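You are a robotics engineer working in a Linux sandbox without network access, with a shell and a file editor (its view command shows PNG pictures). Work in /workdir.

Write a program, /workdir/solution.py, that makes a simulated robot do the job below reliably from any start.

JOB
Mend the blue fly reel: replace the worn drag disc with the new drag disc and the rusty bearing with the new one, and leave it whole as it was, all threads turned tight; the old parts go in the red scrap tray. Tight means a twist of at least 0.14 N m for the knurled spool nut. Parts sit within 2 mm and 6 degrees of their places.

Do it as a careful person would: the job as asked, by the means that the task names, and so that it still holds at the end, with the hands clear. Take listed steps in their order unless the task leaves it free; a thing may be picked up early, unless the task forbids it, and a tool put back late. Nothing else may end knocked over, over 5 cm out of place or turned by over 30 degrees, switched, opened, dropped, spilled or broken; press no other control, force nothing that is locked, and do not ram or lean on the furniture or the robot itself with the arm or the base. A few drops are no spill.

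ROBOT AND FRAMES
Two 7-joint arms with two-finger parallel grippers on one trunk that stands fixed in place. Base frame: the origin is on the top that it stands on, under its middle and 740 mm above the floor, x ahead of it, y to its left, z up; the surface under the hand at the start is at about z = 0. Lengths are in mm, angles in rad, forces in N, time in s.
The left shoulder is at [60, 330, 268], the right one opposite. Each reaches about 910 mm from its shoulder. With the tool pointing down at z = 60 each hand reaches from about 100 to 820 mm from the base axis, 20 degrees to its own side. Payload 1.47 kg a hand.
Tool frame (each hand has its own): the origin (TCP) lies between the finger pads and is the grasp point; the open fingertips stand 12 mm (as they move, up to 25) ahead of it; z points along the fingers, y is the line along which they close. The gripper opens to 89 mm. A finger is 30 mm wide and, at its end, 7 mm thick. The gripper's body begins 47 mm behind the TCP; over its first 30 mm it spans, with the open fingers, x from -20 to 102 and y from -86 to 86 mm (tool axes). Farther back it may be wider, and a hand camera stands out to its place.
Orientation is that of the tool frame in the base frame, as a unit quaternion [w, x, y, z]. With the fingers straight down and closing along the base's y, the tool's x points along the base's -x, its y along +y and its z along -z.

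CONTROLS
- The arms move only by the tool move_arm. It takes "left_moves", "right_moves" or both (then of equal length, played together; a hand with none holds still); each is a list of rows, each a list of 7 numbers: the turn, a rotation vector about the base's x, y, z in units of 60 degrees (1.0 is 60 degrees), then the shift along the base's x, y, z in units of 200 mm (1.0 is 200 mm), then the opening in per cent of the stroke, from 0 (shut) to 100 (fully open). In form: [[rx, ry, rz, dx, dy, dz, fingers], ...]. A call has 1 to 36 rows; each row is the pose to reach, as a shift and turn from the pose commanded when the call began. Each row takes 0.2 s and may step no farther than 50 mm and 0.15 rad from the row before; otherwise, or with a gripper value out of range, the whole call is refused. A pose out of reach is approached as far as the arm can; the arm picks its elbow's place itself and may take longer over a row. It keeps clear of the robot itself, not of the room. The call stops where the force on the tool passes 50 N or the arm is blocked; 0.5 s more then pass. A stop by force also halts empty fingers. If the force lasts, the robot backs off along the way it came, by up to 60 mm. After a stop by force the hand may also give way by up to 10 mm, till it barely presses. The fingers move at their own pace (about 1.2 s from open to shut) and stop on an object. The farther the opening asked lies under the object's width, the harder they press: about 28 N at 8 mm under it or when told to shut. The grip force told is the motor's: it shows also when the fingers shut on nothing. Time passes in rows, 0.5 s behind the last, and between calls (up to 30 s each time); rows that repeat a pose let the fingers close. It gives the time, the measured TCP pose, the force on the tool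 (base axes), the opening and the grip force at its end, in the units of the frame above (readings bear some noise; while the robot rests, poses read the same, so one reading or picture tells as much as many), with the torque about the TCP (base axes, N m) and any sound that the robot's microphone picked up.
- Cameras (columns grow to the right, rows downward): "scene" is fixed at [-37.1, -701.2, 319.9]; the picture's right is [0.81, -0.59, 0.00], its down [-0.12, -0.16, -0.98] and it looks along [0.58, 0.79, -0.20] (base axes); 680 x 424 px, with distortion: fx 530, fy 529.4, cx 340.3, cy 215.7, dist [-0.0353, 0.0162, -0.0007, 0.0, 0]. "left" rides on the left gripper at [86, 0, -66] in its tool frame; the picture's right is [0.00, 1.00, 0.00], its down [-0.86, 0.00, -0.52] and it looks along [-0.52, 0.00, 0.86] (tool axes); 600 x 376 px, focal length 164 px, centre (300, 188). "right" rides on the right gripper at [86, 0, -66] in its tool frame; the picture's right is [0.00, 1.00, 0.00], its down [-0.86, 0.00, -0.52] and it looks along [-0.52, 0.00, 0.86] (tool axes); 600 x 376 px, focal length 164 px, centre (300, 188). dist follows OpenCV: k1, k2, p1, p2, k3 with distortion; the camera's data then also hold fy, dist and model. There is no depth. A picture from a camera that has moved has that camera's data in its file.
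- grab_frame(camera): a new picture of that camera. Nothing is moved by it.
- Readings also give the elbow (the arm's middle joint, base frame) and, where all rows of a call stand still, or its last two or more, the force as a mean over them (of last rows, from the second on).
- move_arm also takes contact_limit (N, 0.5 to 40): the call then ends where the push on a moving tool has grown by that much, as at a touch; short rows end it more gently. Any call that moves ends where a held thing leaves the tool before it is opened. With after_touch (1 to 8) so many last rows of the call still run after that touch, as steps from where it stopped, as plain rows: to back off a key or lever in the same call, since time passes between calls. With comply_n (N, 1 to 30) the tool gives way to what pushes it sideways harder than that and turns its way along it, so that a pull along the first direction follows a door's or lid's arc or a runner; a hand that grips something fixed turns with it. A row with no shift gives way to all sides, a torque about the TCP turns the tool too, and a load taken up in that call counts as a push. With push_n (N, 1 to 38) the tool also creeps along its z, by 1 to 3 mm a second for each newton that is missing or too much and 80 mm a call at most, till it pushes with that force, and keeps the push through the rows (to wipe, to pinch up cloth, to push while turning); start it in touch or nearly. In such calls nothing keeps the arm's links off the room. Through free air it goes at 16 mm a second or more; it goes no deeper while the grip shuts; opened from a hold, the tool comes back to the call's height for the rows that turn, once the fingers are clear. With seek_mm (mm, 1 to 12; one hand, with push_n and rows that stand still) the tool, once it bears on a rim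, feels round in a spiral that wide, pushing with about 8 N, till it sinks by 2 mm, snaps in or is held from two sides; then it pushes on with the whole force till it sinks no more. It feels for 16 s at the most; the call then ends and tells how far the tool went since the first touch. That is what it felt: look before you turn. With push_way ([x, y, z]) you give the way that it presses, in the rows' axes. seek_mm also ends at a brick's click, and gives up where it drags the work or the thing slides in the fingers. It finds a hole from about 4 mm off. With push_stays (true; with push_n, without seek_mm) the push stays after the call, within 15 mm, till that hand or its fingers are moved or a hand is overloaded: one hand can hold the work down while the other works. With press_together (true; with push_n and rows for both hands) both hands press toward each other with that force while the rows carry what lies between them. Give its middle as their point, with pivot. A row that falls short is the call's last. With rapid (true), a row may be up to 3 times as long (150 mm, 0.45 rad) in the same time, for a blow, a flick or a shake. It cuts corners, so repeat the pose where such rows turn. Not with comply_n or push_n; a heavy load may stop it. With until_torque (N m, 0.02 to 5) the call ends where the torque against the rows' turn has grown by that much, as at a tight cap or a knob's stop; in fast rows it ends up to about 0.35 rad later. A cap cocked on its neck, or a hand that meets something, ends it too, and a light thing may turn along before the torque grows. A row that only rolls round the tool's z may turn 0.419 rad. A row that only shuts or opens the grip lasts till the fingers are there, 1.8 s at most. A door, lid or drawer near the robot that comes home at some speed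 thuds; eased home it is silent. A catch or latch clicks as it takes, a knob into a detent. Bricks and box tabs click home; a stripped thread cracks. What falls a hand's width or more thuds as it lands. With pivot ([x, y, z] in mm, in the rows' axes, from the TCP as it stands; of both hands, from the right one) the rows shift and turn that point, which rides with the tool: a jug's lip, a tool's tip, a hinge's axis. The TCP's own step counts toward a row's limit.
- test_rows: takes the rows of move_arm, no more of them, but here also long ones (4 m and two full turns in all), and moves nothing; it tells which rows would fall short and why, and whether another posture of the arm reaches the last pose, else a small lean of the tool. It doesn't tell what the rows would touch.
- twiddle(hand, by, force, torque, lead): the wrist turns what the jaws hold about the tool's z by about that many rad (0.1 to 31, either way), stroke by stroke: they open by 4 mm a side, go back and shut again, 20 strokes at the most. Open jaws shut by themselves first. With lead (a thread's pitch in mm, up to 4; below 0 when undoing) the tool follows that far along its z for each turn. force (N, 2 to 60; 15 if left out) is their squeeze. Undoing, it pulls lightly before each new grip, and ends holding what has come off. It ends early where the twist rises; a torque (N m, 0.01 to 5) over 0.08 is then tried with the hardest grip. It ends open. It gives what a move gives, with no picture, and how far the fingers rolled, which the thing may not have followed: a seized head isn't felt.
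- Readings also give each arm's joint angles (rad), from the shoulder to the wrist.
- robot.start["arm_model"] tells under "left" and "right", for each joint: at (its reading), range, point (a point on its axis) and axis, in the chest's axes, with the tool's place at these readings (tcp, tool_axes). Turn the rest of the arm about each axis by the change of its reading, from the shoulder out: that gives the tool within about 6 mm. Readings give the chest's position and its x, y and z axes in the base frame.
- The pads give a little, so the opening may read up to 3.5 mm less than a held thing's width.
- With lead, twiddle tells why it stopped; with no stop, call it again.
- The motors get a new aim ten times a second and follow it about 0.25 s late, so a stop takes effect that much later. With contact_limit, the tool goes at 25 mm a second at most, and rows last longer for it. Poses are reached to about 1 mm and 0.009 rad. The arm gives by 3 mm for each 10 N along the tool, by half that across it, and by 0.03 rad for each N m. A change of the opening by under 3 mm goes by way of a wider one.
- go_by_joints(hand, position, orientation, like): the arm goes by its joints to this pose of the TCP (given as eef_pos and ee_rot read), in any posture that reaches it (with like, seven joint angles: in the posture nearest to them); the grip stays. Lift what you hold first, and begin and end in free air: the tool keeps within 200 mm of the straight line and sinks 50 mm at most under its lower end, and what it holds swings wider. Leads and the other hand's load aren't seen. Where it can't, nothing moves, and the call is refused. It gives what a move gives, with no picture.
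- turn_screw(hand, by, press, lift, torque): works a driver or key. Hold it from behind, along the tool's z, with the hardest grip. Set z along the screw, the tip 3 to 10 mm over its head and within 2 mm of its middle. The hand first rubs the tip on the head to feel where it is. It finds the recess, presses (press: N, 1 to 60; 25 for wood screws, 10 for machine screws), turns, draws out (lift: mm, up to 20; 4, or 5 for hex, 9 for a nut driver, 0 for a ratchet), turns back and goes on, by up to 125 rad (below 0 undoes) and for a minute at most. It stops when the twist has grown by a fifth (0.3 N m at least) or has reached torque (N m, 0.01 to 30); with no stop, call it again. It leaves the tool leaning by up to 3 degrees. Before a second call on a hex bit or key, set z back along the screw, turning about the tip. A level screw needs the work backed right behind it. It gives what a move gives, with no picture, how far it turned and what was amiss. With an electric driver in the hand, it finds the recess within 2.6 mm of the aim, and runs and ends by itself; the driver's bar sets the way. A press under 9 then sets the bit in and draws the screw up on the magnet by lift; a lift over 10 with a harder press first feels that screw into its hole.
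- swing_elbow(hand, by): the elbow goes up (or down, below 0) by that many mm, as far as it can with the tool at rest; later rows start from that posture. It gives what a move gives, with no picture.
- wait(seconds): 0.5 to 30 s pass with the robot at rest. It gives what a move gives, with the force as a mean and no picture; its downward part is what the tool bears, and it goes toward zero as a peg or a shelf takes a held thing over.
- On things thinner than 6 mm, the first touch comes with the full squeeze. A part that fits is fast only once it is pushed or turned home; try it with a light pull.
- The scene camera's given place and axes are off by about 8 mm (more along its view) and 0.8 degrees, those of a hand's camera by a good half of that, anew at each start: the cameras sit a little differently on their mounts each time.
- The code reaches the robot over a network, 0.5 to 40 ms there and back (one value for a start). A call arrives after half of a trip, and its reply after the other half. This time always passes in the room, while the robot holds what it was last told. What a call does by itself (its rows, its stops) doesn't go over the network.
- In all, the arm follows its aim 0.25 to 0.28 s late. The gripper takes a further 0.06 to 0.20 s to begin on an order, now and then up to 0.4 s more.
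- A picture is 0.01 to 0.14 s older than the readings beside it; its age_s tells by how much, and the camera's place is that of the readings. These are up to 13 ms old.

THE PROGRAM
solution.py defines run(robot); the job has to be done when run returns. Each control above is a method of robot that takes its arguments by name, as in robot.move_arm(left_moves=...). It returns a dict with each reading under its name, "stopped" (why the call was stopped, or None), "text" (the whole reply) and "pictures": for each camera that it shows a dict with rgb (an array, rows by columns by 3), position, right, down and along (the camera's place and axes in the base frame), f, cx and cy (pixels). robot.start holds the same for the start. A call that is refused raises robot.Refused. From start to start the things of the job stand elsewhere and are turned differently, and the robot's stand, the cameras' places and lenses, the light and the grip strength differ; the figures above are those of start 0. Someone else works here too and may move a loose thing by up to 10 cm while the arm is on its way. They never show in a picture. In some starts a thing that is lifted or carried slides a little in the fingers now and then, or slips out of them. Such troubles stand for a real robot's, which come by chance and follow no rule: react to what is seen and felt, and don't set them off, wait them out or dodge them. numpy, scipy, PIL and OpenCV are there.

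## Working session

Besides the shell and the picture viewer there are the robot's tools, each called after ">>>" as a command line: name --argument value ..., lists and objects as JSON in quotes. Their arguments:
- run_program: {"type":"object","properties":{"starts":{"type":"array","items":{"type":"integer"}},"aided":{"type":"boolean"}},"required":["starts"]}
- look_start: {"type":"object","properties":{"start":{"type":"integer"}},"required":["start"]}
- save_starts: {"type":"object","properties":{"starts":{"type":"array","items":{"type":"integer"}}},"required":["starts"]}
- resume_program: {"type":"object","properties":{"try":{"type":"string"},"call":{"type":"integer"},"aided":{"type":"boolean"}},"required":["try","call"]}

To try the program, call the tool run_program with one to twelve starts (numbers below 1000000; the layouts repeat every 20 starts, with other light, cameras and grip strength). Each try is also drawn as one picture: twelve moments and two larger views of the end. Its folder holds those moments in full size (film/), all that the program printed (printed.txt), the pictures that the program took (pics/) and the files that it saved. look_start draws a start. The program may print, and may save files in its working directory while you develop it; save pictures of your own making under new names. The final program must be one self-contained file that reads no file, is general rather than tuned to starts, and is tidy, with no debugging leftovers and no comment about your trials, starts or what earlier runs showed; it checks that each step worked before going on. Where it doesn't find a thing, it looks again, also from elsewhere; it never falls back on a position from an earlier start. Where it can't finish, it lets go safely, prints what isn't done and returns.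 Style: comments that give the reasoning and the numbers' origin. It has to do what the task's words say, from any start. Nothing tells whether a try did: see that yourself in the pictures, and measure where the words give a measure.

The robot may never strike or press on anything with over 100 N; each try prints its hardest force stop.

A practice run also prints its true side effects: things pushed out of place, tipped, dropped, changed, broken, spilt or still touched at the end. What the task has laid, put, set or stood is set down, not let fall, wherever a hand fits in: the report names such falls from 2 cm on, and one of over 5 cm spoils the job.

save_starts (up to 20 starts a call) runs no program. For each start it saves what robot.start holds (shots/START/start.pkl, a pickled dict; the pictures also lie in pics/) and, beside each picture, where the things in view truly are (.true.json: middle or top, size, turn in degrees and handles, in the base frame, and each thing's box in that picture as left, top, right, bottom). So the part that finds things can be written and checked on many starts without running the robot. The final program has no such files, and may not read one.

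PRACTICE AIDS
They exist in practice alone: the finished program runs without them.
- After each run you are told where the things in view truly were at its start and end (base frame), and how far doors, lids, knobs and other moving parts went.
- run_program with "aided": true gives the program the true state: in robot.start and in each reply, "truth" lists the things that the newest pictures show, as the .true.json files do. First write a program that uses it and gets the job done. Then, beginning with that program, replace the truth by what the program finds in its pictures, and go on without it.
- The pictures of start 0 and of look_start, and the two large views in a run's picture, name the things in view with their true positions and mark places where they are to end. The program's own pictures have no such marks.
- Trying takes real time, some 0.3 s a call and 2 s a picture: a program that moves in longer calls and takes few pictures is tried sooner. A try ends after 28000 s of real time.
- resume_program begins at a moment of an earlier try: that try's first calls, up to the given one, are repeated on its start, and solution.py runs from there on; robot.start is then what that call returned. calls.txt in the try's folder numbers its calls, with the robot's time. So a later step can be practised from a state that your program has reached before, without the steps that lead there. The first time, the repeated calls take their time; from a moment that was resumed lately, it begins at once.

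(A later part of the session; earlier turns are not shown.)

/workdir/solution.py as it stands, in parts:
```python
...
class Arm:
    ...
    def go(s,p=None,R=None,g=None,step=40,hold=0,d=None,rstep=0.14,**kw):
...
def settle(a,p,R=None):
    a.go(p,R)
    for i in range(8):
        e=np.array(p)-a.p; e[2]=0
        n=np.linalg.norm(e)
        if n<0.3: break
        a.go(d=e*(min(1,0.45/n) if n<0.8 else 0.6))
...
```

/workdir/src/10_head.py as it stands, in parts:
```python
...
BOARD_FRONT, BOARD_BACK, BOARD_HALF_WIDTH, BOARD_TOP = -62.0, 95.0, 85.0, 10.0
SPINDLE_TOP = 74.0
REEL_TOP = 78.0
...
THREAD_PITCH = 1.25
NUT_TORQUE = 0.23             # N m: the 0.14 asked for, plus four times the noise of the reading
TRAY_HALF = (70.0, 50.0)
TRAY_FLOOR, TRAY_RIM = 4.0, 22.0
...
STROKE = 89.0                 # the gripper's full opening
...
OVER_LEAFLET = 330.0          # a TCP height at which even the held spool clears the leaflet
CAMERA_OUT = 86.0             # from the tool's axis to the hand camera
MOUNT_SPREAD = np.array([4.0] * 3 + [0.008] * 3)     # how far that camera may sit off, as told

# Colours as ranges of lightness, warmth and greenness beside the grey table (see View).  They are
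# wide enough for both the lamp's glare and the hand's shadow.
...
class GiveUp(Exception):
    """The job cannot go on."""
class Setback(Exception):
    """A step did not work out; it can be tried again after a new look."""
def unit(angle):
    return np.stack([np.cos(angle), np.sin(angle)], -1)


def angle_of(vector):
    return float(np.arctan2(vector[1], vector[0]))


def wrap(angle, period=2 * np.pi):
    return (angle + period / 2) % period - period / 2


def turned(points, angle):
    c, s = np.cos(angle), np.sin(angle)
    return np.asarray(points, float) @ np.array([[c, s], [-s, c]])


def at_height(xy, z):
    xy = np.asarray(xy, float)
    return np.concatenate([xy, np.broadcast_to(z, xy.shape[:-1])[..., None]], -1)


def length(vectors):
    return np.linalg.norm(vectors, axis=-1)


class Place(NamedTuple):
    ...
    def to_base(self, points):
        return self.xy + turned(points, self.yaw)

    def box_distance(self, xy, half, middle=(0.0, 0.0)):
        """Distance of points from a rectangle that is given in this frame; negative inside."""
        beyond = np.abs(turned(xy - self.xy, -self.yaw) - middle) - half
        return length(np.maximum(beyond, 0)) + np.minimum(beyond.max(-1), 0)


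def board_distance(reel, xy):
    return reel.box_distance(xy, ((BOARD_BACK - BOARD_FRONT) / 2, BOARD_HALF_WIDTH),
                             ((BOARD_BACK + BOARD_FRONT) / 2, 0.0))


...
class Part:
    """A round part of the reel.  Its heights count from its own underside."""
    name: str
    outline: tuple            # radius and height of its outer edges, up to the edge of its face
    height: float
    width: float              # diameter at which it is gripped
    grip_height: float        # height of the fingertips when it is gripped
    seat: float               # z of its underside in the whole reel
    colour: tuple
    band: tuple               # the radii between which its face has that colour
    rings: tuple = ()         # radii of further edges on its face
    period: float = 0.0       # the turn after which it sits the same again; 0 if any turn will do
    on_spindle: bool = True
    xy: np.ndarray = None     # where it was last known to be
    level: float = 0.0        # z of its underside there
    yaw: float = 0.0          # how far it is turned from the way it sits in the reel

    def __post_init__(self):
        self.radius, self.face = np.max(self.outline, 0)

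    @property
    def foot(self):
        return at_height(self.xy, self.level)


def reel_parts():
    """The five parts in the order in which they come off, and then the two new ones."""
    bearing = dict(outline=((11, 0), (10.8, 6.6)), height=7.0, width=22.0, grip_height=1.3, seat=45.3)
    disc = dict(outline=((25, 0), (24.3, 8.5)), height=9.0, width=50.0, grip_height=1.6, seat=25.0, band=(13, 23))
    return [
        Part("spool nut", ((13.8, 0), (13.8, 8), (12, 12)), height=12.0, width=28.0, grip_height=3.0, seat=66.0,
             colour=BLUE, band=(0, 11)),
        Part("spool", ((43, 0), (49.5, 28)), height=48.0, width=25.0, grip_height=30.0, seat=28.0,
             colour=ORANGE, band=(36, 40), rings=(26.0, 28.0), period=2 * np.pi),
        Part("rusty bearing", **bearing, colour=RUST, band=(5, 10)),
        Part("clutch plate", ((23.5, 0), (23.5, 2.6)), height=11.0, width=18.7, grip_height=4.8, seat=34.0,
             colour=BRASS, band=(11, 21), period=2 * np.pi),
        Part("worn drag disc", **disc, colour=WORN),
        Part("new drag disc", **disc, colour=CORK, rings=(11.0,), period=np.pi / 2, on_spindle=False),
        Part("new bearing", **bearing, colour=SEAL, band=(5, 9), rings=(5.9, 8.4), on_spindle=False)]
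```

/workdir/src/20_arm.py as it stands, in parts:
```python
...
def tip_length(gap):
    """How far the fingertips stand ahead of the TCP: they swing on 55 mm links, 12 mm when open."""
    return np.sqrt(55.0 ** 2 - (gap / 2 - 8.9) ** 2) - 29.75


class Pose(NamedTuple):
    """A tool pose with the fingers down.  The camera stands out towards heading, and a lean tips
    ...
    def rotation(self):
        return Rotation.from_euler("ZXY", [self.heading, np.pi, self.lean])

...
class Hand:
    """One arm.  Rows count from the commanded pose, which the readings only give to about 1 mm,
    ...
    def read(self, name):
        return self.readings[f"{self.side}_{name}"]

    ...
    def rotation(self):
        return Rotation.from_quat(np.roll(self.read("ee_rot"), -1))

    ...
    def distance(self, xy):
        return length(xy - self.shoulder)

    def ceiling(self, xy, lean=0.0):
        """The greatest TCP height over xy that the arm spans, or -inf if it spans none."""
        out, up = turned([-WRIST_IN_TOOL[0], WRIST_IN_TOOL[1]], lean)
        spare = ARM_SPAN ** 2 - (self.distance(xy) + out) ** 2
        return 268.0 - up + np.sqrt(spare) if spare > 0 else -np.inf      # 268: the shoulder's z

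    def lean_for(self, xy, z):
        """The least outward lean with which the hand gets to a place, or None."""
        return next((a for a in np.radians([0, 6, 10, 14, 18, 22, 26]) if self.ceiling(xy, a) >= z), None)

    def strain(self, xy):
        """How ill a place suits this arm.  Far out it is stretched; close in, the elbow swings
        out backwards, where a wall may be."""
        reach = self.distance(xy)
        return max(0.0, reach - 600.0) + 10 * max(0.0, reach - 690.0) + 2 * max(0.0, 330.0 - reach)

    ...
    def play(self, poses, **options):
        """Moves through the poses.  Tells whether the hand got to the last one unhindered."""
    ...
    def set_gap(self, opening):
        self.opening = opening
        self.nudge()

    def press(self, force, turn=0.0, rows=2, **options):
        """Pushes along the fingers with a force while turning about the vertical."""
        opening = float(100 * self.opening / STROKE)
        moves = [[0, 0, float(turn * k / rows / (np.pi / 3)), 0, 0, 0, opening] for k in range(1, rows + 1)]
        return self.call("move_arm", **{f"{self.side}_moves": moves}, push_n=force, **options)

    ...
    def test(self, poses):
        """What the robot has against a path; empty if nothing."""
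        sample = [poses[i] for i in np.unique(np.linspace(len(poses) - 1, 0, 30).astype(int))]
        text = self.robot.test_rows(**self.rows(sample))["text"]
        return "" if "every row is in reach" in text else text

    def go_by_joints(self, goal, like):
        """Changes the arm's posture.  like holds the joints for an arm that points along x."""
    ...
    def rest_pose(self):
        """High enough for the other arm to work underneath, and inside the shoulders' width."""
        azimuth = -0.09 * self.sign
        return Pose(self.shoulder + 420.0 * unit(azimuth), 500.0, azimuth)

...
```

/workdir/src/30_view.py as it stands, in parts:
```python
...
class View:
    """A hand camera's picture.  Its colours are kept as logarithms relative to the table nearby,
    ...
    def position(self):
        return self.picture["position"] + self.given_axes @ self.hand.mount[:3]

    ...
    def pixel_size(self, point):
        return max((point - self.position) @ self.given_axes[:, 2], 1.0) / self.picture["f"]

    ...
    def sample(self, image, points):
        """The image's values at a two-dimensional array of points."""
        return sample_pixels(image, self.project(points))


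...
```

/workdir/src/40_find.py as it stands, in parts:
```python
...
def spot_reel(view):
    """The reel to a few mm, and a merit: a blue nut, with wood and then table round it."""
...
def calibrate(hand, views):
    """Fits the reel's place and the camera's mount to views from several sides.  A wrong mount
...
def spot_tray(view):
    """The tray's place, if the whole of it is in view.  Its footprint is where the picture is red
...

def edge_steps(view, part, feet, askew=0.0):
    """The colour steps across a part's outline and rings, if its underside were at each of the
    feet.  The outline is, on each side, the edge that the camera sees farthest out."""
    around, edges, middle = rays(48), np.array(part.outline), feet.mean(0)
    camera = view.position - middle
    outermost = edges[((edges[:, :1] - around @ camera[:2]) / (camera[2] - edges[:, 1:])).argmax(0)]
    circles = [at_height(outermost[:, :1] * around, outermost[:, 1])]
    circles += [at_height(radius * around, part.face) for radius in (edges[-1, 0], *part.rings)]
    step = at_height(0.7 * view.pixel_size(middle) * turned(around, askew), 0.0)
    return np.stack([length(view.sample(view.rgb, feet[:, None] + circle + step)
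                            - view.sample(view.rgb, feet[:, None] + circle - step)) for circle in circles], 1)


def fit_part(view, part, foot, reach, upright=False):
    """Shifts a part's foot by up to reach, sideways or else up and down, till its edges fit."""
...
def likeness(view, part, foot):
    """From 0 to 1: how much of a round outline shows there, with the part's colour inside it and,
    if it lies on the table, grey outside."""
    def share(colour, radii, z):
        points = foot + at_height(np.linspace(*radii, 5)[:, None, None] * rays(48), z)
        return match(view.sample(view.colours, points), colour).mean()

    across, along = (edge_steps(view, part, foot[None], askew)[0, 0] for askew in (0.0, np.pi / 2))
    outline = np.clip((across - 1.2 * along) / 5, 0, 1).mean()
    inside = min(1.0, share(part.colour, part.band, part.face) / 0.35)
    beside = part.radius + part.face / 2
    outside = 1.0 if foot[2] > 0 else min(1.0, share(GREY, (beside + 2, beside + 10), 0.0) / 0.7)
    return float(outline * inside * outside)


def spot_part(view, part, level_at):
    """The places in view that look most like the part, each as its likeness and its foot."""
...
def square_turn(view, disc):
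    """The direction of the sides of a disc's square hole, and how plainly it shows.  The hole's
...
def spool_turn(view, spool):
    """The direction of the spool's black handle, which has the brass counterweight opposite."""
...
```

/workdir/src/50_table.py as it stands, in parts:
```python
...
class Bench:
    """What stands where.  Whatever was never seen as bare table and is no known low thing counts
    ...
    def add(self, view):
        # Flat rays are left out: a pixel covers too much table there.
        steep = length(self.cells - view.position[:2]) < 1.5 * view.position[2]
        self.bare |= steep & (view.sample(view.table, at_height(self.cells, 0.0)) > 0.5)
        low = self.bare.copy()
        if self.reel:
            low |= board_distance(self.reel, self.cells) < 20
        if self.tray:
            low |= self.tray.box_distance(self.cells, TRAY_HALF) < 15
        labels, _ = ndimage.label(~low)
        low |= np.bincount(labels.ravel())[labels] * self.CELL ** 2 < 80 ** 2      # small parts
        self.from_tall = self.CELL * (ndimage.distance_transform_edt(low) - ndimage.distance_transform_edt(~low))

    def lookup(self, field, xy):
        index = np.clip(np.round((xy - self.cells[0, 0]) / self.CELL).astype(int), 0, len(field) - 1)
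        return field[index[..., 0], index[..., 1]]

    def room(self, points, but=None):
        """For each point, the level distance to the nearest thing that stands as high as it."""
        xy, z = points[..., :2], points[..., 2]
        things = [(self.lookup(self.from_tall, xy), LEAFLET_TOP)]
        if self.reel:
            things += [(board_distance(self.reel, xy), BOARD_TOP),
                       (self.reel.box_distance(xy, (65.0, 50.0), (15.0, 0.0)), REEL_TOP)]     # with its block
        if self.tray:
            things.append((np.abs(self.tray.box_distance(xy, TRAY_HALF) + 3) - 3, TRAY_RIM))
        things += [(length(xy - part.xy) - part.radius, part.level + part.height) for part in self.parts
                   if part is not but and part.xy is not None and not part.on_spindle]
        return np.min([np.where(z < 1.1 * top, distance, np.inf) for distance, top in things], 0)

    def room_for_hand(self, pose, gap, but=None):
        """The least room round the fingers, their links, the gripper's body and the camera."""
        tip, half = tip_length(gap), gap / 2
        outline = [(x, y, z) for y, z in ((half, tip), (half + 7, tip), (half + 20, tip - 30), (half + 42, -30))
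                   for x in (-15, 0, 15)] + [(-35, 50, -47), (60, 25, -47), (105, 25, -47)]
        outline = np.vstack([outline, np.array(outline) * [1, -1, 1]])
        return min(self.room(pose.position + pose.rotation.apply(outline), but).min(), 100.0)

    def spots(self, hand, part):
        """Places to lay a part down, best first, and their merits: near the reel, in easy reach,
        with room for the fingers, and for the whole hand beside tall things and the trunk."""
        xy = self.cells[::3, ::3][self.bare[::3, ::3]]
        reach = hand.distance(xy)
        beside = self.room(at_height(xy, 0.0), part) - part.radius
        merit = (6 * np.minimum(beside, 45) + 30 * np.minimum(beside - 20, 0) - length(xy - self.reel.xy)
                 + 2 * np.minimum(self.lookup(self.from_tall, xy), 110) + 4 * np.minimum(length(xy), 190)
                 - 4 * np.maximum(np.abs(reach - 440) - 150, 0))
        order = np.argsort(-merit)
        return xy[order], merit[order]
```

View /tmp/a.png

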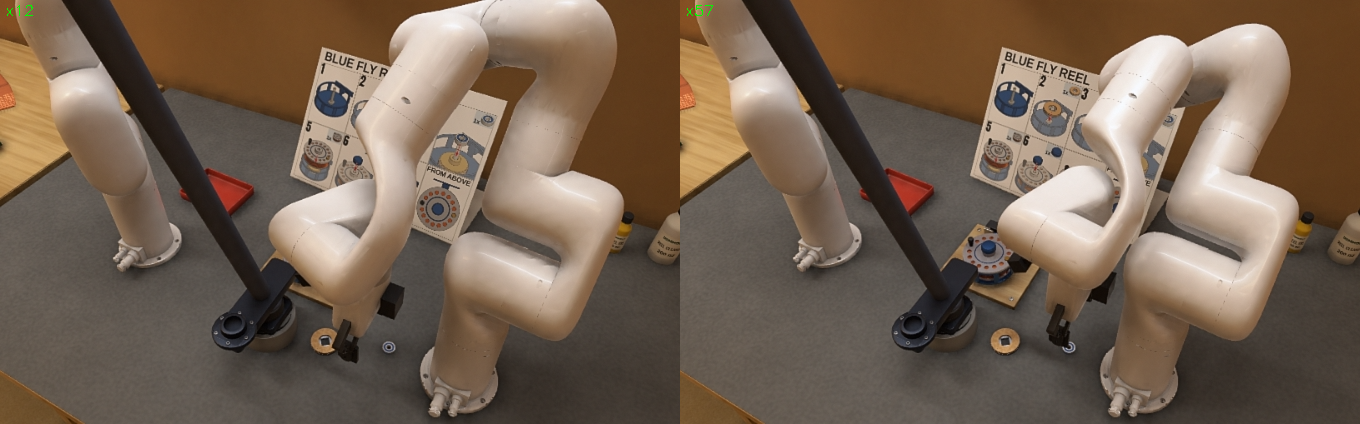

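```bash
cd /workdir; python - <<'E'
s=open('src/10_head.py').read()
s=s.replace("    rings: tuple = () ","    cover: float = 0.7        # the share of that band which it covers at the least\n    rings: tuple = () ")
s=s.replace("band=(36, 40), rings","band=(36, 40), cover=0.3, rings").replace("band=(5, 9), rings","band=(6, 8.5), cover=0.4, rings")
s=s.replace("((13.8, 0), (13.8, 8), (12, 12))","((14, 0), (13.8, 7.5), (11.6, 11.6))")
s=s.replace("CAMERA_OUT = 86.0 ","OVER_REEL = 90.0              # the height of whatever hangs lowest while the hand travels\nCAMERA_OUT = 86.0 ")
s=s.replace('''# Colours as''','''# Joint angles of two postures: the usual one, and one that gets close to the arm's own base.
UPRIGHT = (0.0, -0.3, 0.0, 2.4, 0.0, 1.0, 0.0)
FOLDED = (1.45, -0.9, -0.85, 3.0, 2.4, -1.0, -1.8)

# Colours as''')
open('src/10_head.py','w').write(s)
s=open('src/40_find.py').read()
s=s.replace("def edge_steps(view, part, feet, askew=0.0):","def edge_steps(view, part, feet, askew=0.0, beyond=0.0):")
s=s.replace('''    step = at_height(0.7 * view.pixel_size(middle) * turned(around, askew), 0.0)
    return np.stack([length(view.sample(view.rgb, feet[:, None] + circle + step)
                            - view.sample(view.rgb, feet[:, None] + circle - step)) for circle in circles], 1)
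''','''    pixel = view.pixel_size(middle)
    step = at_height(0.7 * pixel * turned(around, askew), 0.0)
    origins = feet[:, None] + at_height(beyond * pixel * around, 0.0)
    return np.stack([length(view.sample(view.rgb, origins + circle + step)
                            - view.sample(view.rgb, origins + circle - step)) for circle in circles], 1)
''')
s=s.replace('''    across, along = (edge_steps(view, part, foot[None], askew)[0, 0] for askew in (0.0, np.pi / 2))
    outline = np.clip((across - 1.2 * along) / 5, 0, 1).mean()
    inside = min(1.0, share(part.colour, part.band, part.face) / 0.35)
''','''    across, along, farther = (edge_steps(view, part, foot[None], *how)[0, 0]
                              for how in ((0.0, 0.0), (np.pi / 2, 0.0), (0.0, 2.0)))
    outline = np.clip((across - np.maximum(1.2 * along, 0.8 * farther)) / 4, 0, 1).mean()
    inside = min(1.0, share(part.colour, part.band, part.face) / part.cover)
''')
open('src/40_find.py','w').write(s)
s=open('src/50_table.py').read()
s=s.replace('''    def lookup(self''','''    def level_at(self, xy):
        """The height of what a loose part would lie on at these places."""
        level = np.zeros(xy.shape[:-1])
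        if self.tray:
            level[self.tray.box_distance(xy, TRAY_HALF) < 0] = TRAY_FLOOR
        if self.reel:
            out = length(xy - self.reel.xy)
            level[board_distance(self.reel, xy) < 0] = BOARD_TOP
            level[out < FRAME_RADIUS] = FRAME_FLOOR
            for part in self.parts:
                if part.on_spindle:
                    level = np.where(out < part.radius, np.maximum(level, part.seat + part.face), level)
        return level

    def in_tray(self, part):
        return part.level == TRAY_FLOOR and self.tray.box_distance(part.xy, TRAY_HALF) < -part.radius

    def lookup(self''')
open('src/50_table.py','w').write(s)
s=open('src/10_head.py').read()
s=s.replace("SPINDLE_TOP = 74.0","FRAME_RADIUS, FRAME_FLOOR = 46.0, 25.0\nSPINDLE_TOP = 74.0")
open('src/10_head.py','w').write(s)
E
cat > src/60_crew.py <<'E'
# ------------------------------------------------------------------------ getting about and looking

class Crew:
    """The two hands.  One works at a time, while the other waits high up."""

    def __init__(self, robot, bench):
        readings = dict(robot.start)
        self.hands = [Hand(robot, side, readings) for side in ("right", "left")]
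        self.hand, self.bench = self.hands[0], bench
        self.held = None          # the part in the fingers
        self.hang = 0.0           # how far its underside is below the TCP
        self.seen = []            # the loose things in the newest picture
        self.start_views = [View(robot.start["pictures"][hand.side], hand) for hand in self.hands
                            if hand.side in robot.start["pictures"]]

    @property
    def travel_height(self):
        return OVER_REEL + (self.hang if self.held else tip_length(20.0))

    def choose_hand(self, *places):
        """Changes hands if the other one is clearly better placed."""
        self.use(min(self.hands, key=lambda hand: sum(map(hand.strain, places)) + 60 * (hand is not self.hand)))

    def use(self, hand):
        if hand is not self.hand:
            self.rest()
            self.hand = hand

    def rest(self):
        pose = self.hand.rest_pose()
        self.approach(pose.xy, pose.z, cost=lambda heading: 100 * abs(wrap(heading - pose.heading)))

    def rise(self):
        """Straight up to the travel height, gently while something may still be in the way."""
        hand = self.hand
        start = hand.pose
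        top = min(self.travel_height, max(hand.ceiling(start.xy, start.lean), start.z))
        for _ in range(3):
            if hand.pose.z > top - 3 or hand.go(start.at(top), step=10, contact_limit=20):
                return

    def stances(self, xy, z, low, shift, headings, cost):
        """Poses over a place, best first: with room round the hand down to the height low, the
        wrist not near its stop, and no more turning or leaning than needed."""
        hand, rated = self.hand, []
        azimuth = hand.azimuth(xy)
        for heading in [azimuth, *np.radians(np.arange(0, 360, 15))] if headings is None else headings:
            tcp = xy - shift * unit(heading)
            lean = hand.lean_for(tcp, z)
            if lean is None or lean > 0 and abs(wrap(heading - azimuth)) > 0.3:
                continue
            for wrist in wrap(heading - azimuth) + np.array([-2 * np.pi, 0, 2 * np.pi]):
                if abs(wrist) < 3.6:            # the elbow helps the wrist a little past its stop
                    pose = Pose(tcp, z, azimuth + wrist, lean)
                    room = self.bench.room_for_hand(pose.at(low), hand.opening, self.held)
                    rated.append((3 * max(0, 30 - room) + 100 * max(0, abs(wrist) - 2.6) + 400 * lean
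                                  + 3 * abs(wrist) + 5 * abs(pose.heading - hand.pose.heading) + cost(heading), pose))
        return [pose for _, pose in sorted(rated, key=lambda pair: pair[0])]

    def routes(self, goal):
        """Paths to a pose, best first: direct, drawn in towards the shoulder, or over everything."""
        hand, start = self.hand, self.hand.pose

        def drawn_in(pose, reach, z):
            xy = hand.shoulder + min(reach, hand.distance(pose.xy)) * unit(hand.azimuth(pose.xy))
            return Pose(xy, z, pose.heading, hand.lean_for(xy, z) or 0.0)

        def vias(reach, z):
            return [drawn_in(start, reach, z), drawn_in(goal, reach, z)]

        nearer, top = min(hand.distance(start.xy), hand.distance(goal.xy)), max(start.z, goal.z)
        options = [[], [start._replace(heading=goal.heading)], [goal._replace(heading=start.heading)],
                   vias(np.inf, top), *(vias(max(nearer - k, 250), top) for k in (0, 80, 160)),
                   vias(600, max(top, OVER_LEAFLET))]
        paths = [hand.path(start, *option, goal) for option in options]
        rooms = [[self.bench.room_for_hand(pose, hand.opening, self.held) for pose in path] for path in paths]
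        enough = min(25.0, max(map(min, rooms))) - 5
        return sorted((path for path, room in zip(paths, rooms) if min(room) >= enough), key=len)

    def approach(self, xy, z=None, low=None, shift=0.0, headings=None, cost=lambda heading: 0.0):
        """Brings the hand over a place, in a pose from which it can go straight down to low.
        With a shift, the point over the place lies that far from the tool towards the camera."""
        hand = self.hand
        z = z or self.travel_height
        low = low or z
        self.rise()
        if hand.folded and length(xy - hand.pose.xy) > 30:
            self.unfold()
        needs_folding = []
        for goal in self.stances(xy, z, low, shift, headings, cost):
            for path in self.routes(goal):
                objection = hand.test(path + hand.path(goal, goal.at(low)))
                if not objection:
                    self.travel(path)
                    return goal
                if "no clear posture" in objection:
                    break
            if "another posture" in objection:
                needs_folding.append(goal)
        for goal in sorted(needs_folding, key=lambda pose: abs(pose.heading - hand.azimuth(xy)))[:4]:
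            if hand.distance(goal.xy) < 280 and self.fold(goal) and not hand.test(hand.path(hand.pose, goal.at(low))):
                self.travel(hand.path(hand.pose, goal))
                return goal
        raise Setback(f"the {hand.side} hand cannot get to {np.round(xy)}")

    def travel(self, path):
        arrived = self.hand.play(path)
        self.check_hold()
        if not arrived:
            raise Setback(f"the {self.hand.side} hand was held up on its way")

    def check_hold(self):
        """The fingers are told to shut 10 mm under a part's width, and do so if it is gone."""
        if self.held and self.hand.gap < self.held.width - 5:
            part, self.held = self.held, None
            part.xy = self.hand.pose.xy
            raise Setback(f"the {part.name} has left the fingers")

    def fold(self, goal):
        """The tool swings wide in a change of posture, so that begins and ends high over the reel."""
        if not self.hand.folded:
            self.approach(self.bench.reel.xy, OVER_LEAFLET, headings=[self.hand.azimuth(self.bench.reel.xy)])
        done = self.hand.go_by_joints(goal.at(max(goal.z, self.travel_height + 50)), FOLDED)
        self.hand.folded |= done
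        return done

    def unfold(self):
        hand, xy = self.hand, self.bench.reel.xy
        hand.go(hand.pose.at(self.travel_height + 50))
        hand.folded = not hand.go_by_joints(Pose(xy, OVER_LEAFLET, hand.azimuth(xy)), UPRIGHT)
        self.check_hold()
        if hand.folded:
            raise Setback(f"the {hand.side} arm did not get back to its usual posture")

    def look(self, view=None, everywhere=False):
        """Takes a picture and notes where it shows the tray and the loose parts.  Parts count on
        the reel only if they were there before or if asked for, as its own shapes resemble them."""
        bench, view = self.bench, view or self.hand.look()
        tray = spot_tray(view)
        bench.tray = tray or bench.tray
        bench.add(view)
        self.seen = ["tray"] if tray else []
        for part in bench.parts:
            if part.on_spindle or part is self.held:
                continue
            rated = [(likeness + 0.25 * (part.xy is not None and length(foot[:2] - part.xy) < 20), foot)
                     for likeness, foot in spot_part(view, part, bench.level_at)
                     if everywhere or foot[2] <= max(part.level, TRAY_FLOOR)]
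            merit, foot = max(rated, key=lambda pair: pair[0], default=(0.0, None))
            if merit > 0.72:
                part.xy, part.level = foot[:2], foot[2]
                self.seen.append(part)
        return view

    def search(self, thing, last=None):
        """Looks for the tray or a part: round its last place, then all over the table."""
        name = getattr(thing, "name", thing)
        places = [] if last is None else [(self.hand, last, z, turn) for z, turn in ((230, 1.5), (230, -1.5))]
        for hand in sorted(self.hands, key=lambda hand: hand is not self.hand)[:1 if self.held else 2]:
            places += [(hand, hand.shoulder + reach * unit(-hand.sign * azimuth), OVER_LEAFLET, 0.0)
                       for reach, azimuth in ((300, 1.1), (320, 0.3), (600, 0.6), (600, 0.0), (450, -0.7))]
        for hand, xy, z, turn in places:
            self.use(hand)
            try:
                self.approach(xy, z, shift=50.0, cost=lambda heading: 60 * abs(wrap(heading - hand.azimuth(xy) - turn)))
            except Setback:
                continue
            self.look(everywhere=last is not None)
            if thing in self.seen:
                return
        raise GiveUp(f"the {name} is nowhere to be seen")

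    def find_reel(self):
        """Looks from the start poses, then from high up with the cameras turned several ways."""
        found = [spot_reel(self.look(view)) for view in self.start_views]
        for hand in self.hands:           # up first: the hands may start close to each other
            hand.go(hand.pose.at(min(hand.rest_pose().z, hand.ceiling(hand.pose.xy))))
        for turn in (0.0, 1.5, -1.5):
            for self.hand in sorted(self.hands, key=lambda hand: -hand.sign * hand.position[1]):
                pose = self.hand.rest_pose()
                self.approach(pose.xy, pose.z, headings=[pose.heading - self.hand.sign * turn])
                found.append(spot_reel(self.look()))
            merit, place = max(found, key=lambda pair: pair[0])
            if merit > 0.4:
                self.bench.reel = place
                return
        raise GiveUp("the reel is nowhere to be seen")

    def measure_reel(self):
        """Calibrates the working hand's camera and the reel's place from three sides or more."""
        hand, views = self.hand, []
        for turn, z, shift in ((0.0, 170, 40), (2.1, 115, 0), (-2.1, 115, 0), (-1.0, 130, 0), (1.0, 130, 0)):
            xy = self.bench.reel.xy
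            self.approach(xy, z, shift=shift, cost=lambda heading: 200 * abs(wrap(heading - hand.azimuth(xy) - turn)))
            views.append(self.look())
            place, misfit = calibrate(hand, views)
            if misfit < 0.3:              # a good fit leaves a tenth of a pixel
                self.bench.reel = place
                if len(views) >= 3:
                    return views[0]
            else:
                views.pop()
                hand.mount = np.zeros(6)
        raise GiveUp("the reel cannot be measured")


E
cat > src/70_job.py <<'E'
# --------------------------------------------------------------------------------------- the job

class Repair(Crew):
    """The handling of the parts."""

    def __init__(self, robot):
        parts = reel_parts()
        super().__init__(robot, Bench(parts))
        self.nut, self.spool, self.old_bearing, self.clutch, self.old_disc, self.disc, self.bearing = parts
        self.handle = 0.0         # the direction in which the spool's handle stood at first
        self.nut_threaded = True

    def survey(self):
        """Finds everything before the reel is opened."""
        self.find_reel()
        self.hand = max(self.hands, key=lambda hand: hand.strain(self.bench.reel.xy) + hand.sign)
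        self.measure_reel()
        self.use(next(hand for hand in self.hands if hand is not self.hand))
        view = self.measure_reel()
        for part in self.bench.parts:
            if part.on_spindle:
                part.xy, part.level = self.bench.reel.xy, part.seat
            elif part.xy is None:
                self.search(part)
        self.handle = spool_turn(view, self.spool)
        if not self.bench.tray:
            self.search("tray")

    def lower(self, goal):
        """Takes the open fingers down round a part; a touch on the way means that they missed."""
        hand = self.hand
        hand.go(goal.at(hand.pose.z))
        for above in (14.0, 1.0):
            if hand.pose.z > goal.z + above + 2:
                hand.go(goal.at(goal.z + above), step=5, contact_limit=6)
            if hand.pose.z > goal.z + above + 3:
                raise Setback("the fingers met something on their way down")
            hand.settle(goal.at(goal.z + above - 1), tolerance=0.35 if above < 2 else 1.2)

    def grip_cost(self, part):
        """Prefers a grip from which the wrist can turn the part the way it sits in the reel, and
        for the spool one with the fingers on either side of its handle's direction."""
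        azimuth = self.hand.azimuth(self.bench.reel.xy)

        def cost(heading):
            wrist = abs(wrap(heading - part.yaw - azimuth, part.period)) if part.period else 0.0
            beside_handle = abs(np.sin(heading - self.handle - part.yaw)) if part is self.spool else 0.0
            return 150 * max(0.0, wrist - 1.6) + 40 * beside_handle
        return cost

    def measure_turn(self, part):
        """The disc's steel hub shows its square only when seen from straight above."""
        self.approach(part.xy, shift=CAMERA_OUT - 15)
        view = self.look()
        if part in self.seen:
            part.yaw = square_turn(view, part)[0] - self.bench.reel.yaw
        return part in self.seen and length(part.xy - view.position[:2]) < 45

    def hover(self, part):
        """Brings the fingers over a part till a picture from there shows it still under them."""
        for _ in range(6):
            self.choose_hand(part.xy, self.bench.reel.xy, *self.destination(part))
            self.rise()
            self.hand.set_gap(part.width + (8 if part.level >= FRAME_FLOOR else 14))
            if part is not self.disc or part.on_spindle or self.measure_turn(part):
                before = part.xy
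                pose = self.approach(part.xy, low=part.level + part.grip_height + tip_length(part.width),
                                     cost=self.grip_cost(part))
                if part.on_spindle:
                    return pose
                view = self.look()
                if part is self.spool and part in self.seen:
                    part.yaw = wrap(spool_turn(view, part) - self.handle)
                if part in self.seen and length(part.xy - before) < (3 if part.period else 12):
                    return pose._replace(xy=part.xy)
            if part not in self.seen:
                self.search(part, part.xy)
        raise Setback(f"the {part.name} does not stay in view")

    def destination(self, part):
        return [self.bench.tray.xy] if part in (self.old_bearing, self.old_disc) else []

    def pick(self, part):
        """Grips a part and lifts it.  Gives the pose of the grip."""
        pose = self.hover(part)
        hand, tip = self.hand, tip_length(part.width)
        # Leaning fingers take the part near their lower corner, which is 15 mm from their middle.
        aside = min(8.0, 50 * pose.lean)
        tips = part.foot + [0, 0, part.grip_height + (15 - aside) * np.sin(pose.lean)]
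        tcp = tips - pose.rotation.apply([-aside, 0, tip])
        pose = pose._replace(xy=tcp[:2], z=tcp[2])
        self.lower(pose)
        if part is self.nut and self.nut_threaded:
            hang = hand.pose.z - part.level
            self.unscrew()
        else:
            hand.set_gap(part.width - 10)
            hang = hand.pose.z - part.level
        if abs(hand.gap - part.width) > 3:
            hand.set_gap(part.width + 8)
            raise Setback(f"the fingers did not close on the {part.name}")
        self.held, self.hang, part.on_spindle = part, hang, False
        part.yaw -= hand.pose.heading           # while it is held, its turn counts from the hand's
        self.rise()
        self.check_hold()
        return pose

    def unscrew(self):
        hand = self.hand
        for _ in range(6):                      # about six turns, and a call manages two and a half
            before = hand.pose.z
            reply = hand.call("twiddle", hand=hand.side, by=-31, force=25, lead=-THREAD_PITCH, torque=0.5)
            self.nut.level = min(self.nut.level + hand.pose.z - before, SPINDLE_TOP)
            if "come off" in (reply["stopped"] or ""):
                self.nut_threaded = False
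                hand.set_gap(self.nut.width - 10)
                return
            hand.opening = hand.gap
        raise Setback("the spool nut does not come off")

    def release(self, spread):
        part, hand = self.held, self.hand
        part.yaw = wrap(part.yaw + hand.pose.heading)
        hand.set_gap(part.width + spread)
        self.held = None
        self.rise()

    def set_down(self, pose, level):
        """Lowers the held part till it bears, and lets go if that is at the height expected."""
        part, hand, z = self.held, self.hand, level + self.hang
        if hand.go(pose.at(z + 5), step=5, contact_limit=4):
            hand.go(pose.at(z - 6), step=1.5, contact_limit=3)
        self.check_hold()
        if hand.pose.z > z + 7:
            raise Setback(f"the {part.name} met something on its way down")
        part.xy, part.level = hand.pose.xy + self.hang * np.tan(pose.lean) * unit(pose.heading), level
        self.release(10)

    def lay_aside(self):
        """Lays the held part on free table, with the hand leaning as it did when it gripped."""
        hand, lean = self.hand, self.hand.pose.lean
        spots = self.bench.spots(hand, self.held)
        for _ in range(5):
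            spot, spots = spots[0], spots[length(spots - spots[0]) > 60]
            try:
                pose = self.approach(spot, low=self.hang, lean=lean if abs(lean) > 0.05 else None)
                return self.set_down(pose, 0.0)
            except Setback:
                if not self.held:
                    raise
        raise GiveUp(f"there is no place to lay the {self.held.name} down")

    def put_aside(self, part):
        if part.on_spindle or part.level > 0:
            self.pick(part)
            self.lay_aside()

    def look_at_tray(self):
        for _ in range(4):
            before = self.bench.tray.xy
            self.approach(before, 170.0, shift=50.0)
            self.look()
            if "tray" not in self.seen:
                self.search("tray", before)
            elif length(self.bench.tray.xy - before) < 40:
                return
        raise Setback("the tray does not stay in view")

    def scrap(self, part):
        """Sets an old part down in the tray: the disc in one half, the bearing in the other, with
        the fingers opening along the tray's length."""
        self.pick(part)
        self.look_at_tray()
        tray = self.bench.tray
        spots = [tray.to_base([side * (18 if part is self.old_disc else 40), 0]) for side in (-1, 1)]
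        other = self.old_bearing if part is self.old_disc else self.old_disc
        spot = max(spots, key=lambda xy: length(xy - other.xy) if other in self.seen else -self.hand.distance(xy))
        pose = self.approach(spot, low=TRAY_FLOOR + self.hang, cost=lambda heading: 50 * abs(np.cos(heading - tray.yaw)))
        self.set_down(pose, TRAY_FLOOR)
        self.look_at_tray()
        if part not in self.seen or not self.bench.in_tray(part):
            raise Setback(f"the {part.name} does not show in the tray")

    def present(self, part, cost=lambda heading: 0.0):
        """Fetches a part and holds it just over the spindle, turned as it sits in the reel."""
        if self.pick(part).lean:                # out there the hand had to lean: grip it anew
            self.lay_aside()
            self.pick(part)
        hand = self.hand
        headings = np.arange(0, 6.2, part.period) - part.yaw if part.period else None
        pose = self.approach(self.bench.reel.xy, low=part.seat + self.hang, headings=headings, cost=cost)
        expected = hand.position - [0, 0, self.hang]
        offset = (fit_part(hand.look(), part, expected, 7.0) - expected)[:2] @ unit(pose.heading)
        if abs(offset) > 3.5:
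            raise Setback(f"the {part.name} sits {abs(offset):.0f} mm off in the fingers")
        pose = pose._replace(xy=pose.xy - 0.5 * offset * unit(pose.heading), z=SPINDLE_TOP + 3 + self.hang)
        if hand.go(pose, step=4, contact_limit=4):
            hand.settle(pose)
        self.check_hold()
        return pose

    def check_seated(self, part):
        part.xy, part.level, part.on_spindle = self.bench.reel.xy, part.seat, True
        self.hand.set_gap(STROKE)
        view = self.look()
        foot = fit_part(view, part, part.foot, 2.0)
        if likeness(view, part, foot) < 0.35:
            part.on_spindle = False
            raise Setback(f"the {part.name} does not show in its place")
        return view

    def fit(self, part):
        """Feels a part onto the spindle.  Only the height at which it bears tells that it is home;
        a disc that rests on top of its square seat is tried a little turned."""
        pose, hand = self.present(part), self.hand
        for turn in (0, 0, 5, -5, 11, -11) if part is self.disc else (0, 0):
            if turn:
                hand.go(pose._replace(z=hand.pose.z + 3, heading=pose.heading + np.radians(turn)), step=3)
            hand.press(8, seek_mm=4)
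            self.check_hold()
            above = hand.pose.z - self.hang - part.seat
            if above < 2:
                break
        if not -3.5 < above < 2:
            raise Setback(f"the {part.name} bears {above:.0f} mm from its seat")
        self.release(7)
        self.check_seated(part)

    def screw_on(self, nut):
        """Starts the nut by half a turn under a light push, so that it holds when the fingers
        first open, then runs it down and tightens it."""
        if self.nut_threaded:
            self.pick(nut)
            self.lay_aside()
        hand, reel = self.hand, self.bench.reel
        pose = self.present(nut, cost=lambda heading: 100 * abs(wrap(heading - self.hand.azimuth(reel.xy) - 1.4)))
        hand = self.hand
        hand.press(6, seek_mm=2)
        self.check_hold()
        hand.press(6, turn=-2.9, rows=10, until_torque=0.12)
        self.check_hold()
        self.held, self.nut_threaded, nut.on_spindle, nut.xy = None, True, True, reel.xy
        for _ in range(5):
            reply = hand.call("twiddle", hand=hand.side, by=31, force=20, lead=THREAD_PITCH, torque=NUT_TORQUE)
            if reply["stopped"]:
                break
        hand.opening, nut.level = hand.gap, hand.pose.z - self.hang
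        self.rise()
        if "torque asked" not in (reply["stopped"] or "") or nut.level > nut.seat + 2:
            raise Setback(f"the spool nut did not run down and tighten ({reply['stopped']})")
        self.check_seated(nut)

    def recover(self, part):
        """Frees the hand after a setback and finds the part again."""
        self.rise()
        if self.held:
            self.lay_aside()
        elif not part.on_spindle:
            self.search(part, part.xy)

    def insist(self, step, part):
        for attempt in range(7):
            try:
                if attempt:
                    self.recover(part)
                return step(part)
            except Setback as setback:
                print(f"Trying again: {setback}.")
        raise GiveUp(f"no attempt with the {part.name} worked")

    def steps(self):
        return [("take off the", self.put_aside, self.nut), ("take off the", self.put_aside, self.spool),
                ("scrap the", self.scrap, self.old_bearing), ("take off the", self.put_aside, self.clutch),
                ("scrap the", self.scrap, self.old_disc), ("fit the", self.fit, self.disc),
                ("fit the", self.fit, self.clutch), ("fit the", self.fit, self.bearing),
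                ("fit the", self.fit, self.spool), ("tighten the", self.screw_on, self.nut)]


def run(robot):
    repair = Repair(robot)
    steps = repair.steps()
    try:
        repair.survey()
        while steps:
            repair.insist(*steps[0][1:])
            steps.pop(0)
        print("The reel is mended and the old parts are in the tray.")
    except (GiveUp, Setback, robot.Refused) as reason:
        print(f"Stopped: {reason}. Not done: {', '.join(f'{verb} {part.name}' for verb, _, part in steps)}.")
    try:
        if repair.held:
            repair.lay_aside()
        repair.rest()
    except (GiveUp, Setback, robot.Refused) as reason:
        print(f"The hand could not be cleared: {reason}.")
E
python - <<'E'
s=open('/workdir/src/60_crew.py').read()
s=s.replace("def stances(self, xy, z, low, shift, headings, cost):","def stances(self, xy, z, low, shift, headings, cost):")
s=s.replace('''            lean = hand.lean_for(tcp, z)
            if lean is None or lean > 0 and abs(wrap(heading - azimuth)) > 0.3:
                continue
''','''            lean = self.held_lean if self.held else hand.lean_for(tcp, z)
            if lean is None or hand.ceiling(tcp, lean) < z or lean > 0 and abs(wrap(heading - azimuth)) > 0.3:
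                continue
''')
s=s.replace('''        self.seen = []  ''','''        self.held_lean = 0.0      # the hand's lean at which that part is level
        self.seen = []  ''')
open('/workdir/src/60_crew.py','w').write(s)
s=open('/workdir/src/70_job.py').read()
s=s.replace("self.held, self.hang, part.on_spindle = part, hang, False","self.held, self.hang, self.held_lean, part.on_spindle = part, hang, pose.lean, False")
s=s.replace('''        """Lays the held part on free table, with the hand leaning as it did when it gripped."""
        hand, lean = self.hand, self.hand.pose.lean
        spots = self.bench.spots(hand, self.held)
''','''        """Lays the held part on free table."""
        spots = self.bench.spots(self.hand, self.held)
''').replace("self.approach(spot, low=self.hang, lean=lean if abs(lean) > 0.05 else None)","self.approach(spot, low=self.hang)")
open('/workdir/src/70_job.py','w').write(s)
s=open('/workdir/src/50_table.py').read()
s=s.replace('''        order = np.argsort(-merit)
        return xy[order], merit[order]
''','''        return xy[np.argsort(-merit)]

''').replace("best first, and their merits: near","best first: near")
s=s.replace('''        return min(self.room(pose.position + pose.rotation.apply(outline), but).min(), 100.0)''','''        under = [part for part in self.parts if part.xy is not None and length(part.xy - pose.xy) < 2]
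        return min(self.room(pose.position + pose.rotation.apply(outline), [held, *under]).min(), 100.0)''').replace("def room_for_hand(self, pose, gap, but=None):","def room_for_hand(self, pose, gap, held):").replace("def room(self, points, but=None):","def room(self, points, but):").replace("if part is not but and","if part not in but and").replace("self.room(at_height(xy, 0.0), part)","self.room(at_height(xy, 0.0), [part])")
s=s.replace('''        return np.min([np.where(z < 1.1 * top, distance, np.inf) for distance, top in things], 0)''','''        return np.min([np.where(z < 1.1 * top, distance, np.inf) for distance, top in things], 0)''')
s=s.replace('''        if self.reel:
            things += [(board_distance''','''        if self.reel and "reel" not in but:
            things += [(board_distance''').replace('''        return min(self.room(pose.position''','''        under += ["reel"] if self.reel and length(pose.xy - self.reel.xy) < FRAME_RADIUS else []
        return min(self.room(pose.position''')
open('/workdir/src/50_table.py','w').write(s)
E
cat > dev/hook.py <<'E'


# ================================================================= DEV HOOK (not in the final file)
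import pickle as _pk, time as _time, traceback as _tb
_TN={'spool nut':'knurled spool nut','spool':'reel spool'}
_L=None; _S={'n':0,'truth':{},'rep':None,'calls':0,'clock':0}
def _log(*a):
    global _L
    if _L is None: _L=open('log.txt','w')
    print('[%d %.0f]'%(_S['calls'],_S['clock']),*a,file=_L,flush=True)
def _f(x,n=1): return np.round(np.asarray(x,float),n).tolist()
class _Robot:
    def __init__(s,r): s.r=r; s.start=r.start; s.Refused=r.Refused
    def __getattr__(s,name):
        fn=getattr(s.r,name)
        def call(**kw):
            try: rep=fn(**kw)
            except s.r.Refused as e:
                _log('REFUSED',name,e); raise
            _S['calls']+=1; _S['clock']=rep.get('clock',_S['clock'])
            side=kw.get('hand') or kw.get('camera') or ('left' if 'left_moves' in kw else 'right')
            opt={k:(v if not isinstance(v,list) else len(v)) for k,v in kw.items() if k not in('hand',)}
            if name=='grab_frame':
                _S['truth']={t['name']:t for t in rep.get('truth') or []}
            elif name=='test_rows':
                if 'every row' not in rep['text']: _log('  test',rep['text'][-230:].replace('\n',' '))
            elif name!='wait':
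                R=Rotation.from_quat(np.roll(rep[side+'_ee_rot'],-1)).apply([1,0,0])
                extra=[l for l in rep['text'].split('\n') if not l.startswith(('clock','left_','right_','chest','right joints','left joints','stopped'))]
                _log('  .',name,side[0],' '.join(f'{k[:7]}={v}' for k,v in opt.items()),rep[side+'_eef_pos'],'h%.0f'%np.degrees(angle_of(R)),'F',rep[side+'_ft_force'],'g',rep[side+'_finger_gap'],'el',_f(rep[side+'_elbow'],0),rep['stopped'] or '',*extra)
            return rep
        return call
_look0=Hand.look
def _look(self):
    v=_look0(self); _S['n']+=1; rp=_S['rep']
    P={k:x for k,x in v.picture.items() if k!='rgb'}
    P.update(png=cv2.imencode('.png',np.asarray(v.picture['rgb']))[1],truth=list(_S['truth'].values()),mount=self.mount.copy(),side=self.side,tcp=self.position,gap=self.gap,heading=self.pose.heading,
             held=rp.held.name if rp.held else None,hang=rp.hang,reel=rp.bench.reel and tuple(rp.bench.reel),tray=rp.bench.tray and tuple(rp.bench.tray),parts=[(p.name,p.on_spindle,p.xy,p.level) for p in rp.bench.parts],why=[f.name for f in _tb.extract_stack()[-8:-1] if f.name not in('w','_look','look','_clook')][-1])
    _pk.dump(P,open('v%03d.pkl'%_S['n'],'wb'))
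    msg=''
    if rp.held:
        t=_S['truth'].get(_TN.get(rp.held.name,rp.held.name))
        if t: msg='HELD true offset %s dz %.1f tilt %s yaw %s'%(_f(turned(np.array(t['centre'][:2])-self.position[:2],-self.pose.heading)),t['foot_top_z'][0]-(self.position[2]-rp.hang),t['tilt'],t['yaw'])
    _log('PIC v%03d'%_S['n'],P['why'],msg)
    return v
Hand.look=_look
_clook0=Crew.look
def _clook(self,*a,**k):
    v=_clook0(self,*a,**k); out=[]
    for p in self.bench.parts:
        t=_S['truth'].get(_TN.get(p.name,p.name))
        if p in self.seen: out.append(f"{p.name} {_f(p.foot,0)}"+(f" e{_f(p.xy-t['centre'][:2])}" if t else ' NO-TRUTH' if _S['truth'] else '')+(f" TILT{t['tilt']}" if t and t['tilt']>3 else ''))
        elif t and not p.on_spindle and p is not self.held and length(v.position[:2]-t['centre'][:2])<0.8*v.position[2]: out.append(f"(unseen {p.name} {t['centre']} t{t['tilt']})")
    if 'tray' in self.seen:
        t=_S['truth'].get('scrap tray'); out.append(f"tray {_f(self.bench.tray.xy,0)}"+(f" e{_f(self.bench.tray.xy-t['centre'][:2])}" if t else ''))
    _log('   sees',' | '.join(out)); return v
Crew.look=_clook
def _wrap(cls,name,after=None):
    fn=getattr(cls,name)
    def w(self,*a,**k):
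        _log(name.upper(),self.hand.side,*[x.name if isinstance(x,Part) else _f(x,0) for x in a if isinstance(x,(Part,np.ndarray))])
        try: r=fn(self,*a,**k)
        except (Setback,GiveUp) as e:
            _log('!!',name,repr(e)); raise
        if after: after(self,r,*a)
        return r
    setattr(cls,name,w)
def _seated(self,v,part):
    f=fit_part(v,part,part.foot,2.0)
    _log('SEATED',part.name,'likeness %.2f'%likeness(v,part,f),[(n[:9],t['centre'][:2],t['foot_top_z'],t['yaw'],t['tilt']) for n,t in _S['truth'].items() if 'centre' in t and length(self.bench.reel.xy-t['centre'][:2])<50])
for _n in ('put_aside','scrap','fit','screw_on','search','recover','pick','lay_aside','fold','unfold','rest','present'): _wrap(Repair,_n)
_wrap(Repair,'measure_reel',lambda s,r:_log('REEL',_f(s.bench.reel.xy,2),_f(np.degrees(s.bench.reel.yaw),2),'mount',_f(s.hand.mount[:3]),_f(np.degrees(s.hand.mount[3:]),2)))
_wrap(Repair,'measure_turn',lambda s,r,p:_log('TURN',r,_f(np.degrees(p.yaw)),'true',_f(wrap((_S['truth'].get(p.name) or {'yaw':np.nan})['yaw'],90))))
_wrap(Repair,'check_seated',_seated)
_init0=Repair.__init__
def _init(self,robot): _init0(self,robot); _S['rep']=self
Repair.__init__=_init
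_insist0=Repair.insist
def _insist(self,step,part):
    _log('STEP',part.name,'cpu %.0f'%_time.process_time())
    _pk.dump(dict(calls=_S['calls'],parts=[p.__dict__ for p in self.bench.parts],reel=tuple(self.bench.reel),tray=tuple(self.bench.tray),bare=np.packbits(self.bench.bare),mounts=[h.mount for h in self.hands],side=self.hand.side,handle=self.handle,nut=self.nut_threaded),open('state%04d.pkl'%_S['calls'],'wb'))
    return _insist0(self,step,part)
Repair.insist=_insist
_run0=run
def run(robot):
    _S['truth']={t['name']:t for t in robot.start.get('truth') or []}
    try: _run0(_Robot(robot))
    except Exception:
        _log(_tb.format_exc()); raise
    finally:
        b=_S['rep'].bench; cv2.imwrite('map.png',np.dstack([b.bare*255,np.clip(b.from_tall*2,0,255),(b.from_tall<=0)*255]).astype(np.uint8)[::-1,::-1]); _log('END cpu %.0f'%_time.process_time())
E
cat > dev/build.sh <<'E'
#!/bin/sh
# build.sh        -> solution.py with the logging hook;  build.sh final -> without
cd /workdir; cat src/*.py > solution.py; [ "$1" = final ] || cat dev/hook.py >> solution.py
python -m py_compile solution.py && wc -l solution.py
E
chmod +x dev/build.sh; dev/build.sh; python -m pyflakes solution.py 2>&1 | head
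```

```text
1283 solution.py
python3.13: No module named pyflakes
```

>>> run_program --starts '[1]' --aided true

```text
start 1: the program ran to its end; ended at 629 s after 322 calls; force stops 0; side effects: none; picture: runs/009_start1/film.png
truly, at the start (base frame, mm): new drag disc middle [225.0, -166.0, 5.0], turned -175.0 degrees; new bearing middle [218.0, -255.0, 4.0], turned -37.0 degrees; reel spool middle [248.0, 0.0, 52.0], turned -90.0 degrees; knurled spool nut middle [248.0, 0.0, 72.0], turned -90.0 degrees; red scrap tray top [348.0, 300.0, 4.0], turned -93.0 degrees; reel leaflet middle [499.0, -112.0, 133.0], turned -80.0 degrees; scrap tray middle [348.0, 300.0, 11.0], turned -93.0 degrees
truly, at the end (base frame, mm): new drag disc middle [225.0, -166.0, 5.0], turned -175.0 degrees; clutch plate middle [305.0, -150.0, 6.0], turned -165.0 degrees; new bearing middle [218.0, -255.0, 4.0], turned -37.0 degrees; reel spool middle [125.0, 165.0, 24.0], turned -120.0 degrees; knurled spool nut middle [246.0, 150.0, 6.0], turned -1.0 degrees; worn drag disc middle [320.0, 164.0, 5.0], turned -29.0 degrees; rusty bearing middle [346.0, 259.0, 8.0], turned -148.0 degrees; red scrap tray top [348.0, 298.0, 4.0], turned -93.0 degrees
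Trying again: the right hand cannot get to [350. 315.].
Trying again: the right hand cannot get to [350. 316.].
Trying again: the right hand cannot get to [349. 316.].
Trying again: the right hand cannot get to [350. 316.].
Trying again: the right hand cannot get to [349. 316.].
Trying again: the right hand cannot get to [350. 316.].
Trying again: the right hand cannot get to [350. 316.].
Stopped: no attempt with the worn drag disc worked. Not done: scrap the worn drag disc, fit the new drag disc, fit the clutch plate, fit the new bearing, fit the spool, tighten the spool nut.
```

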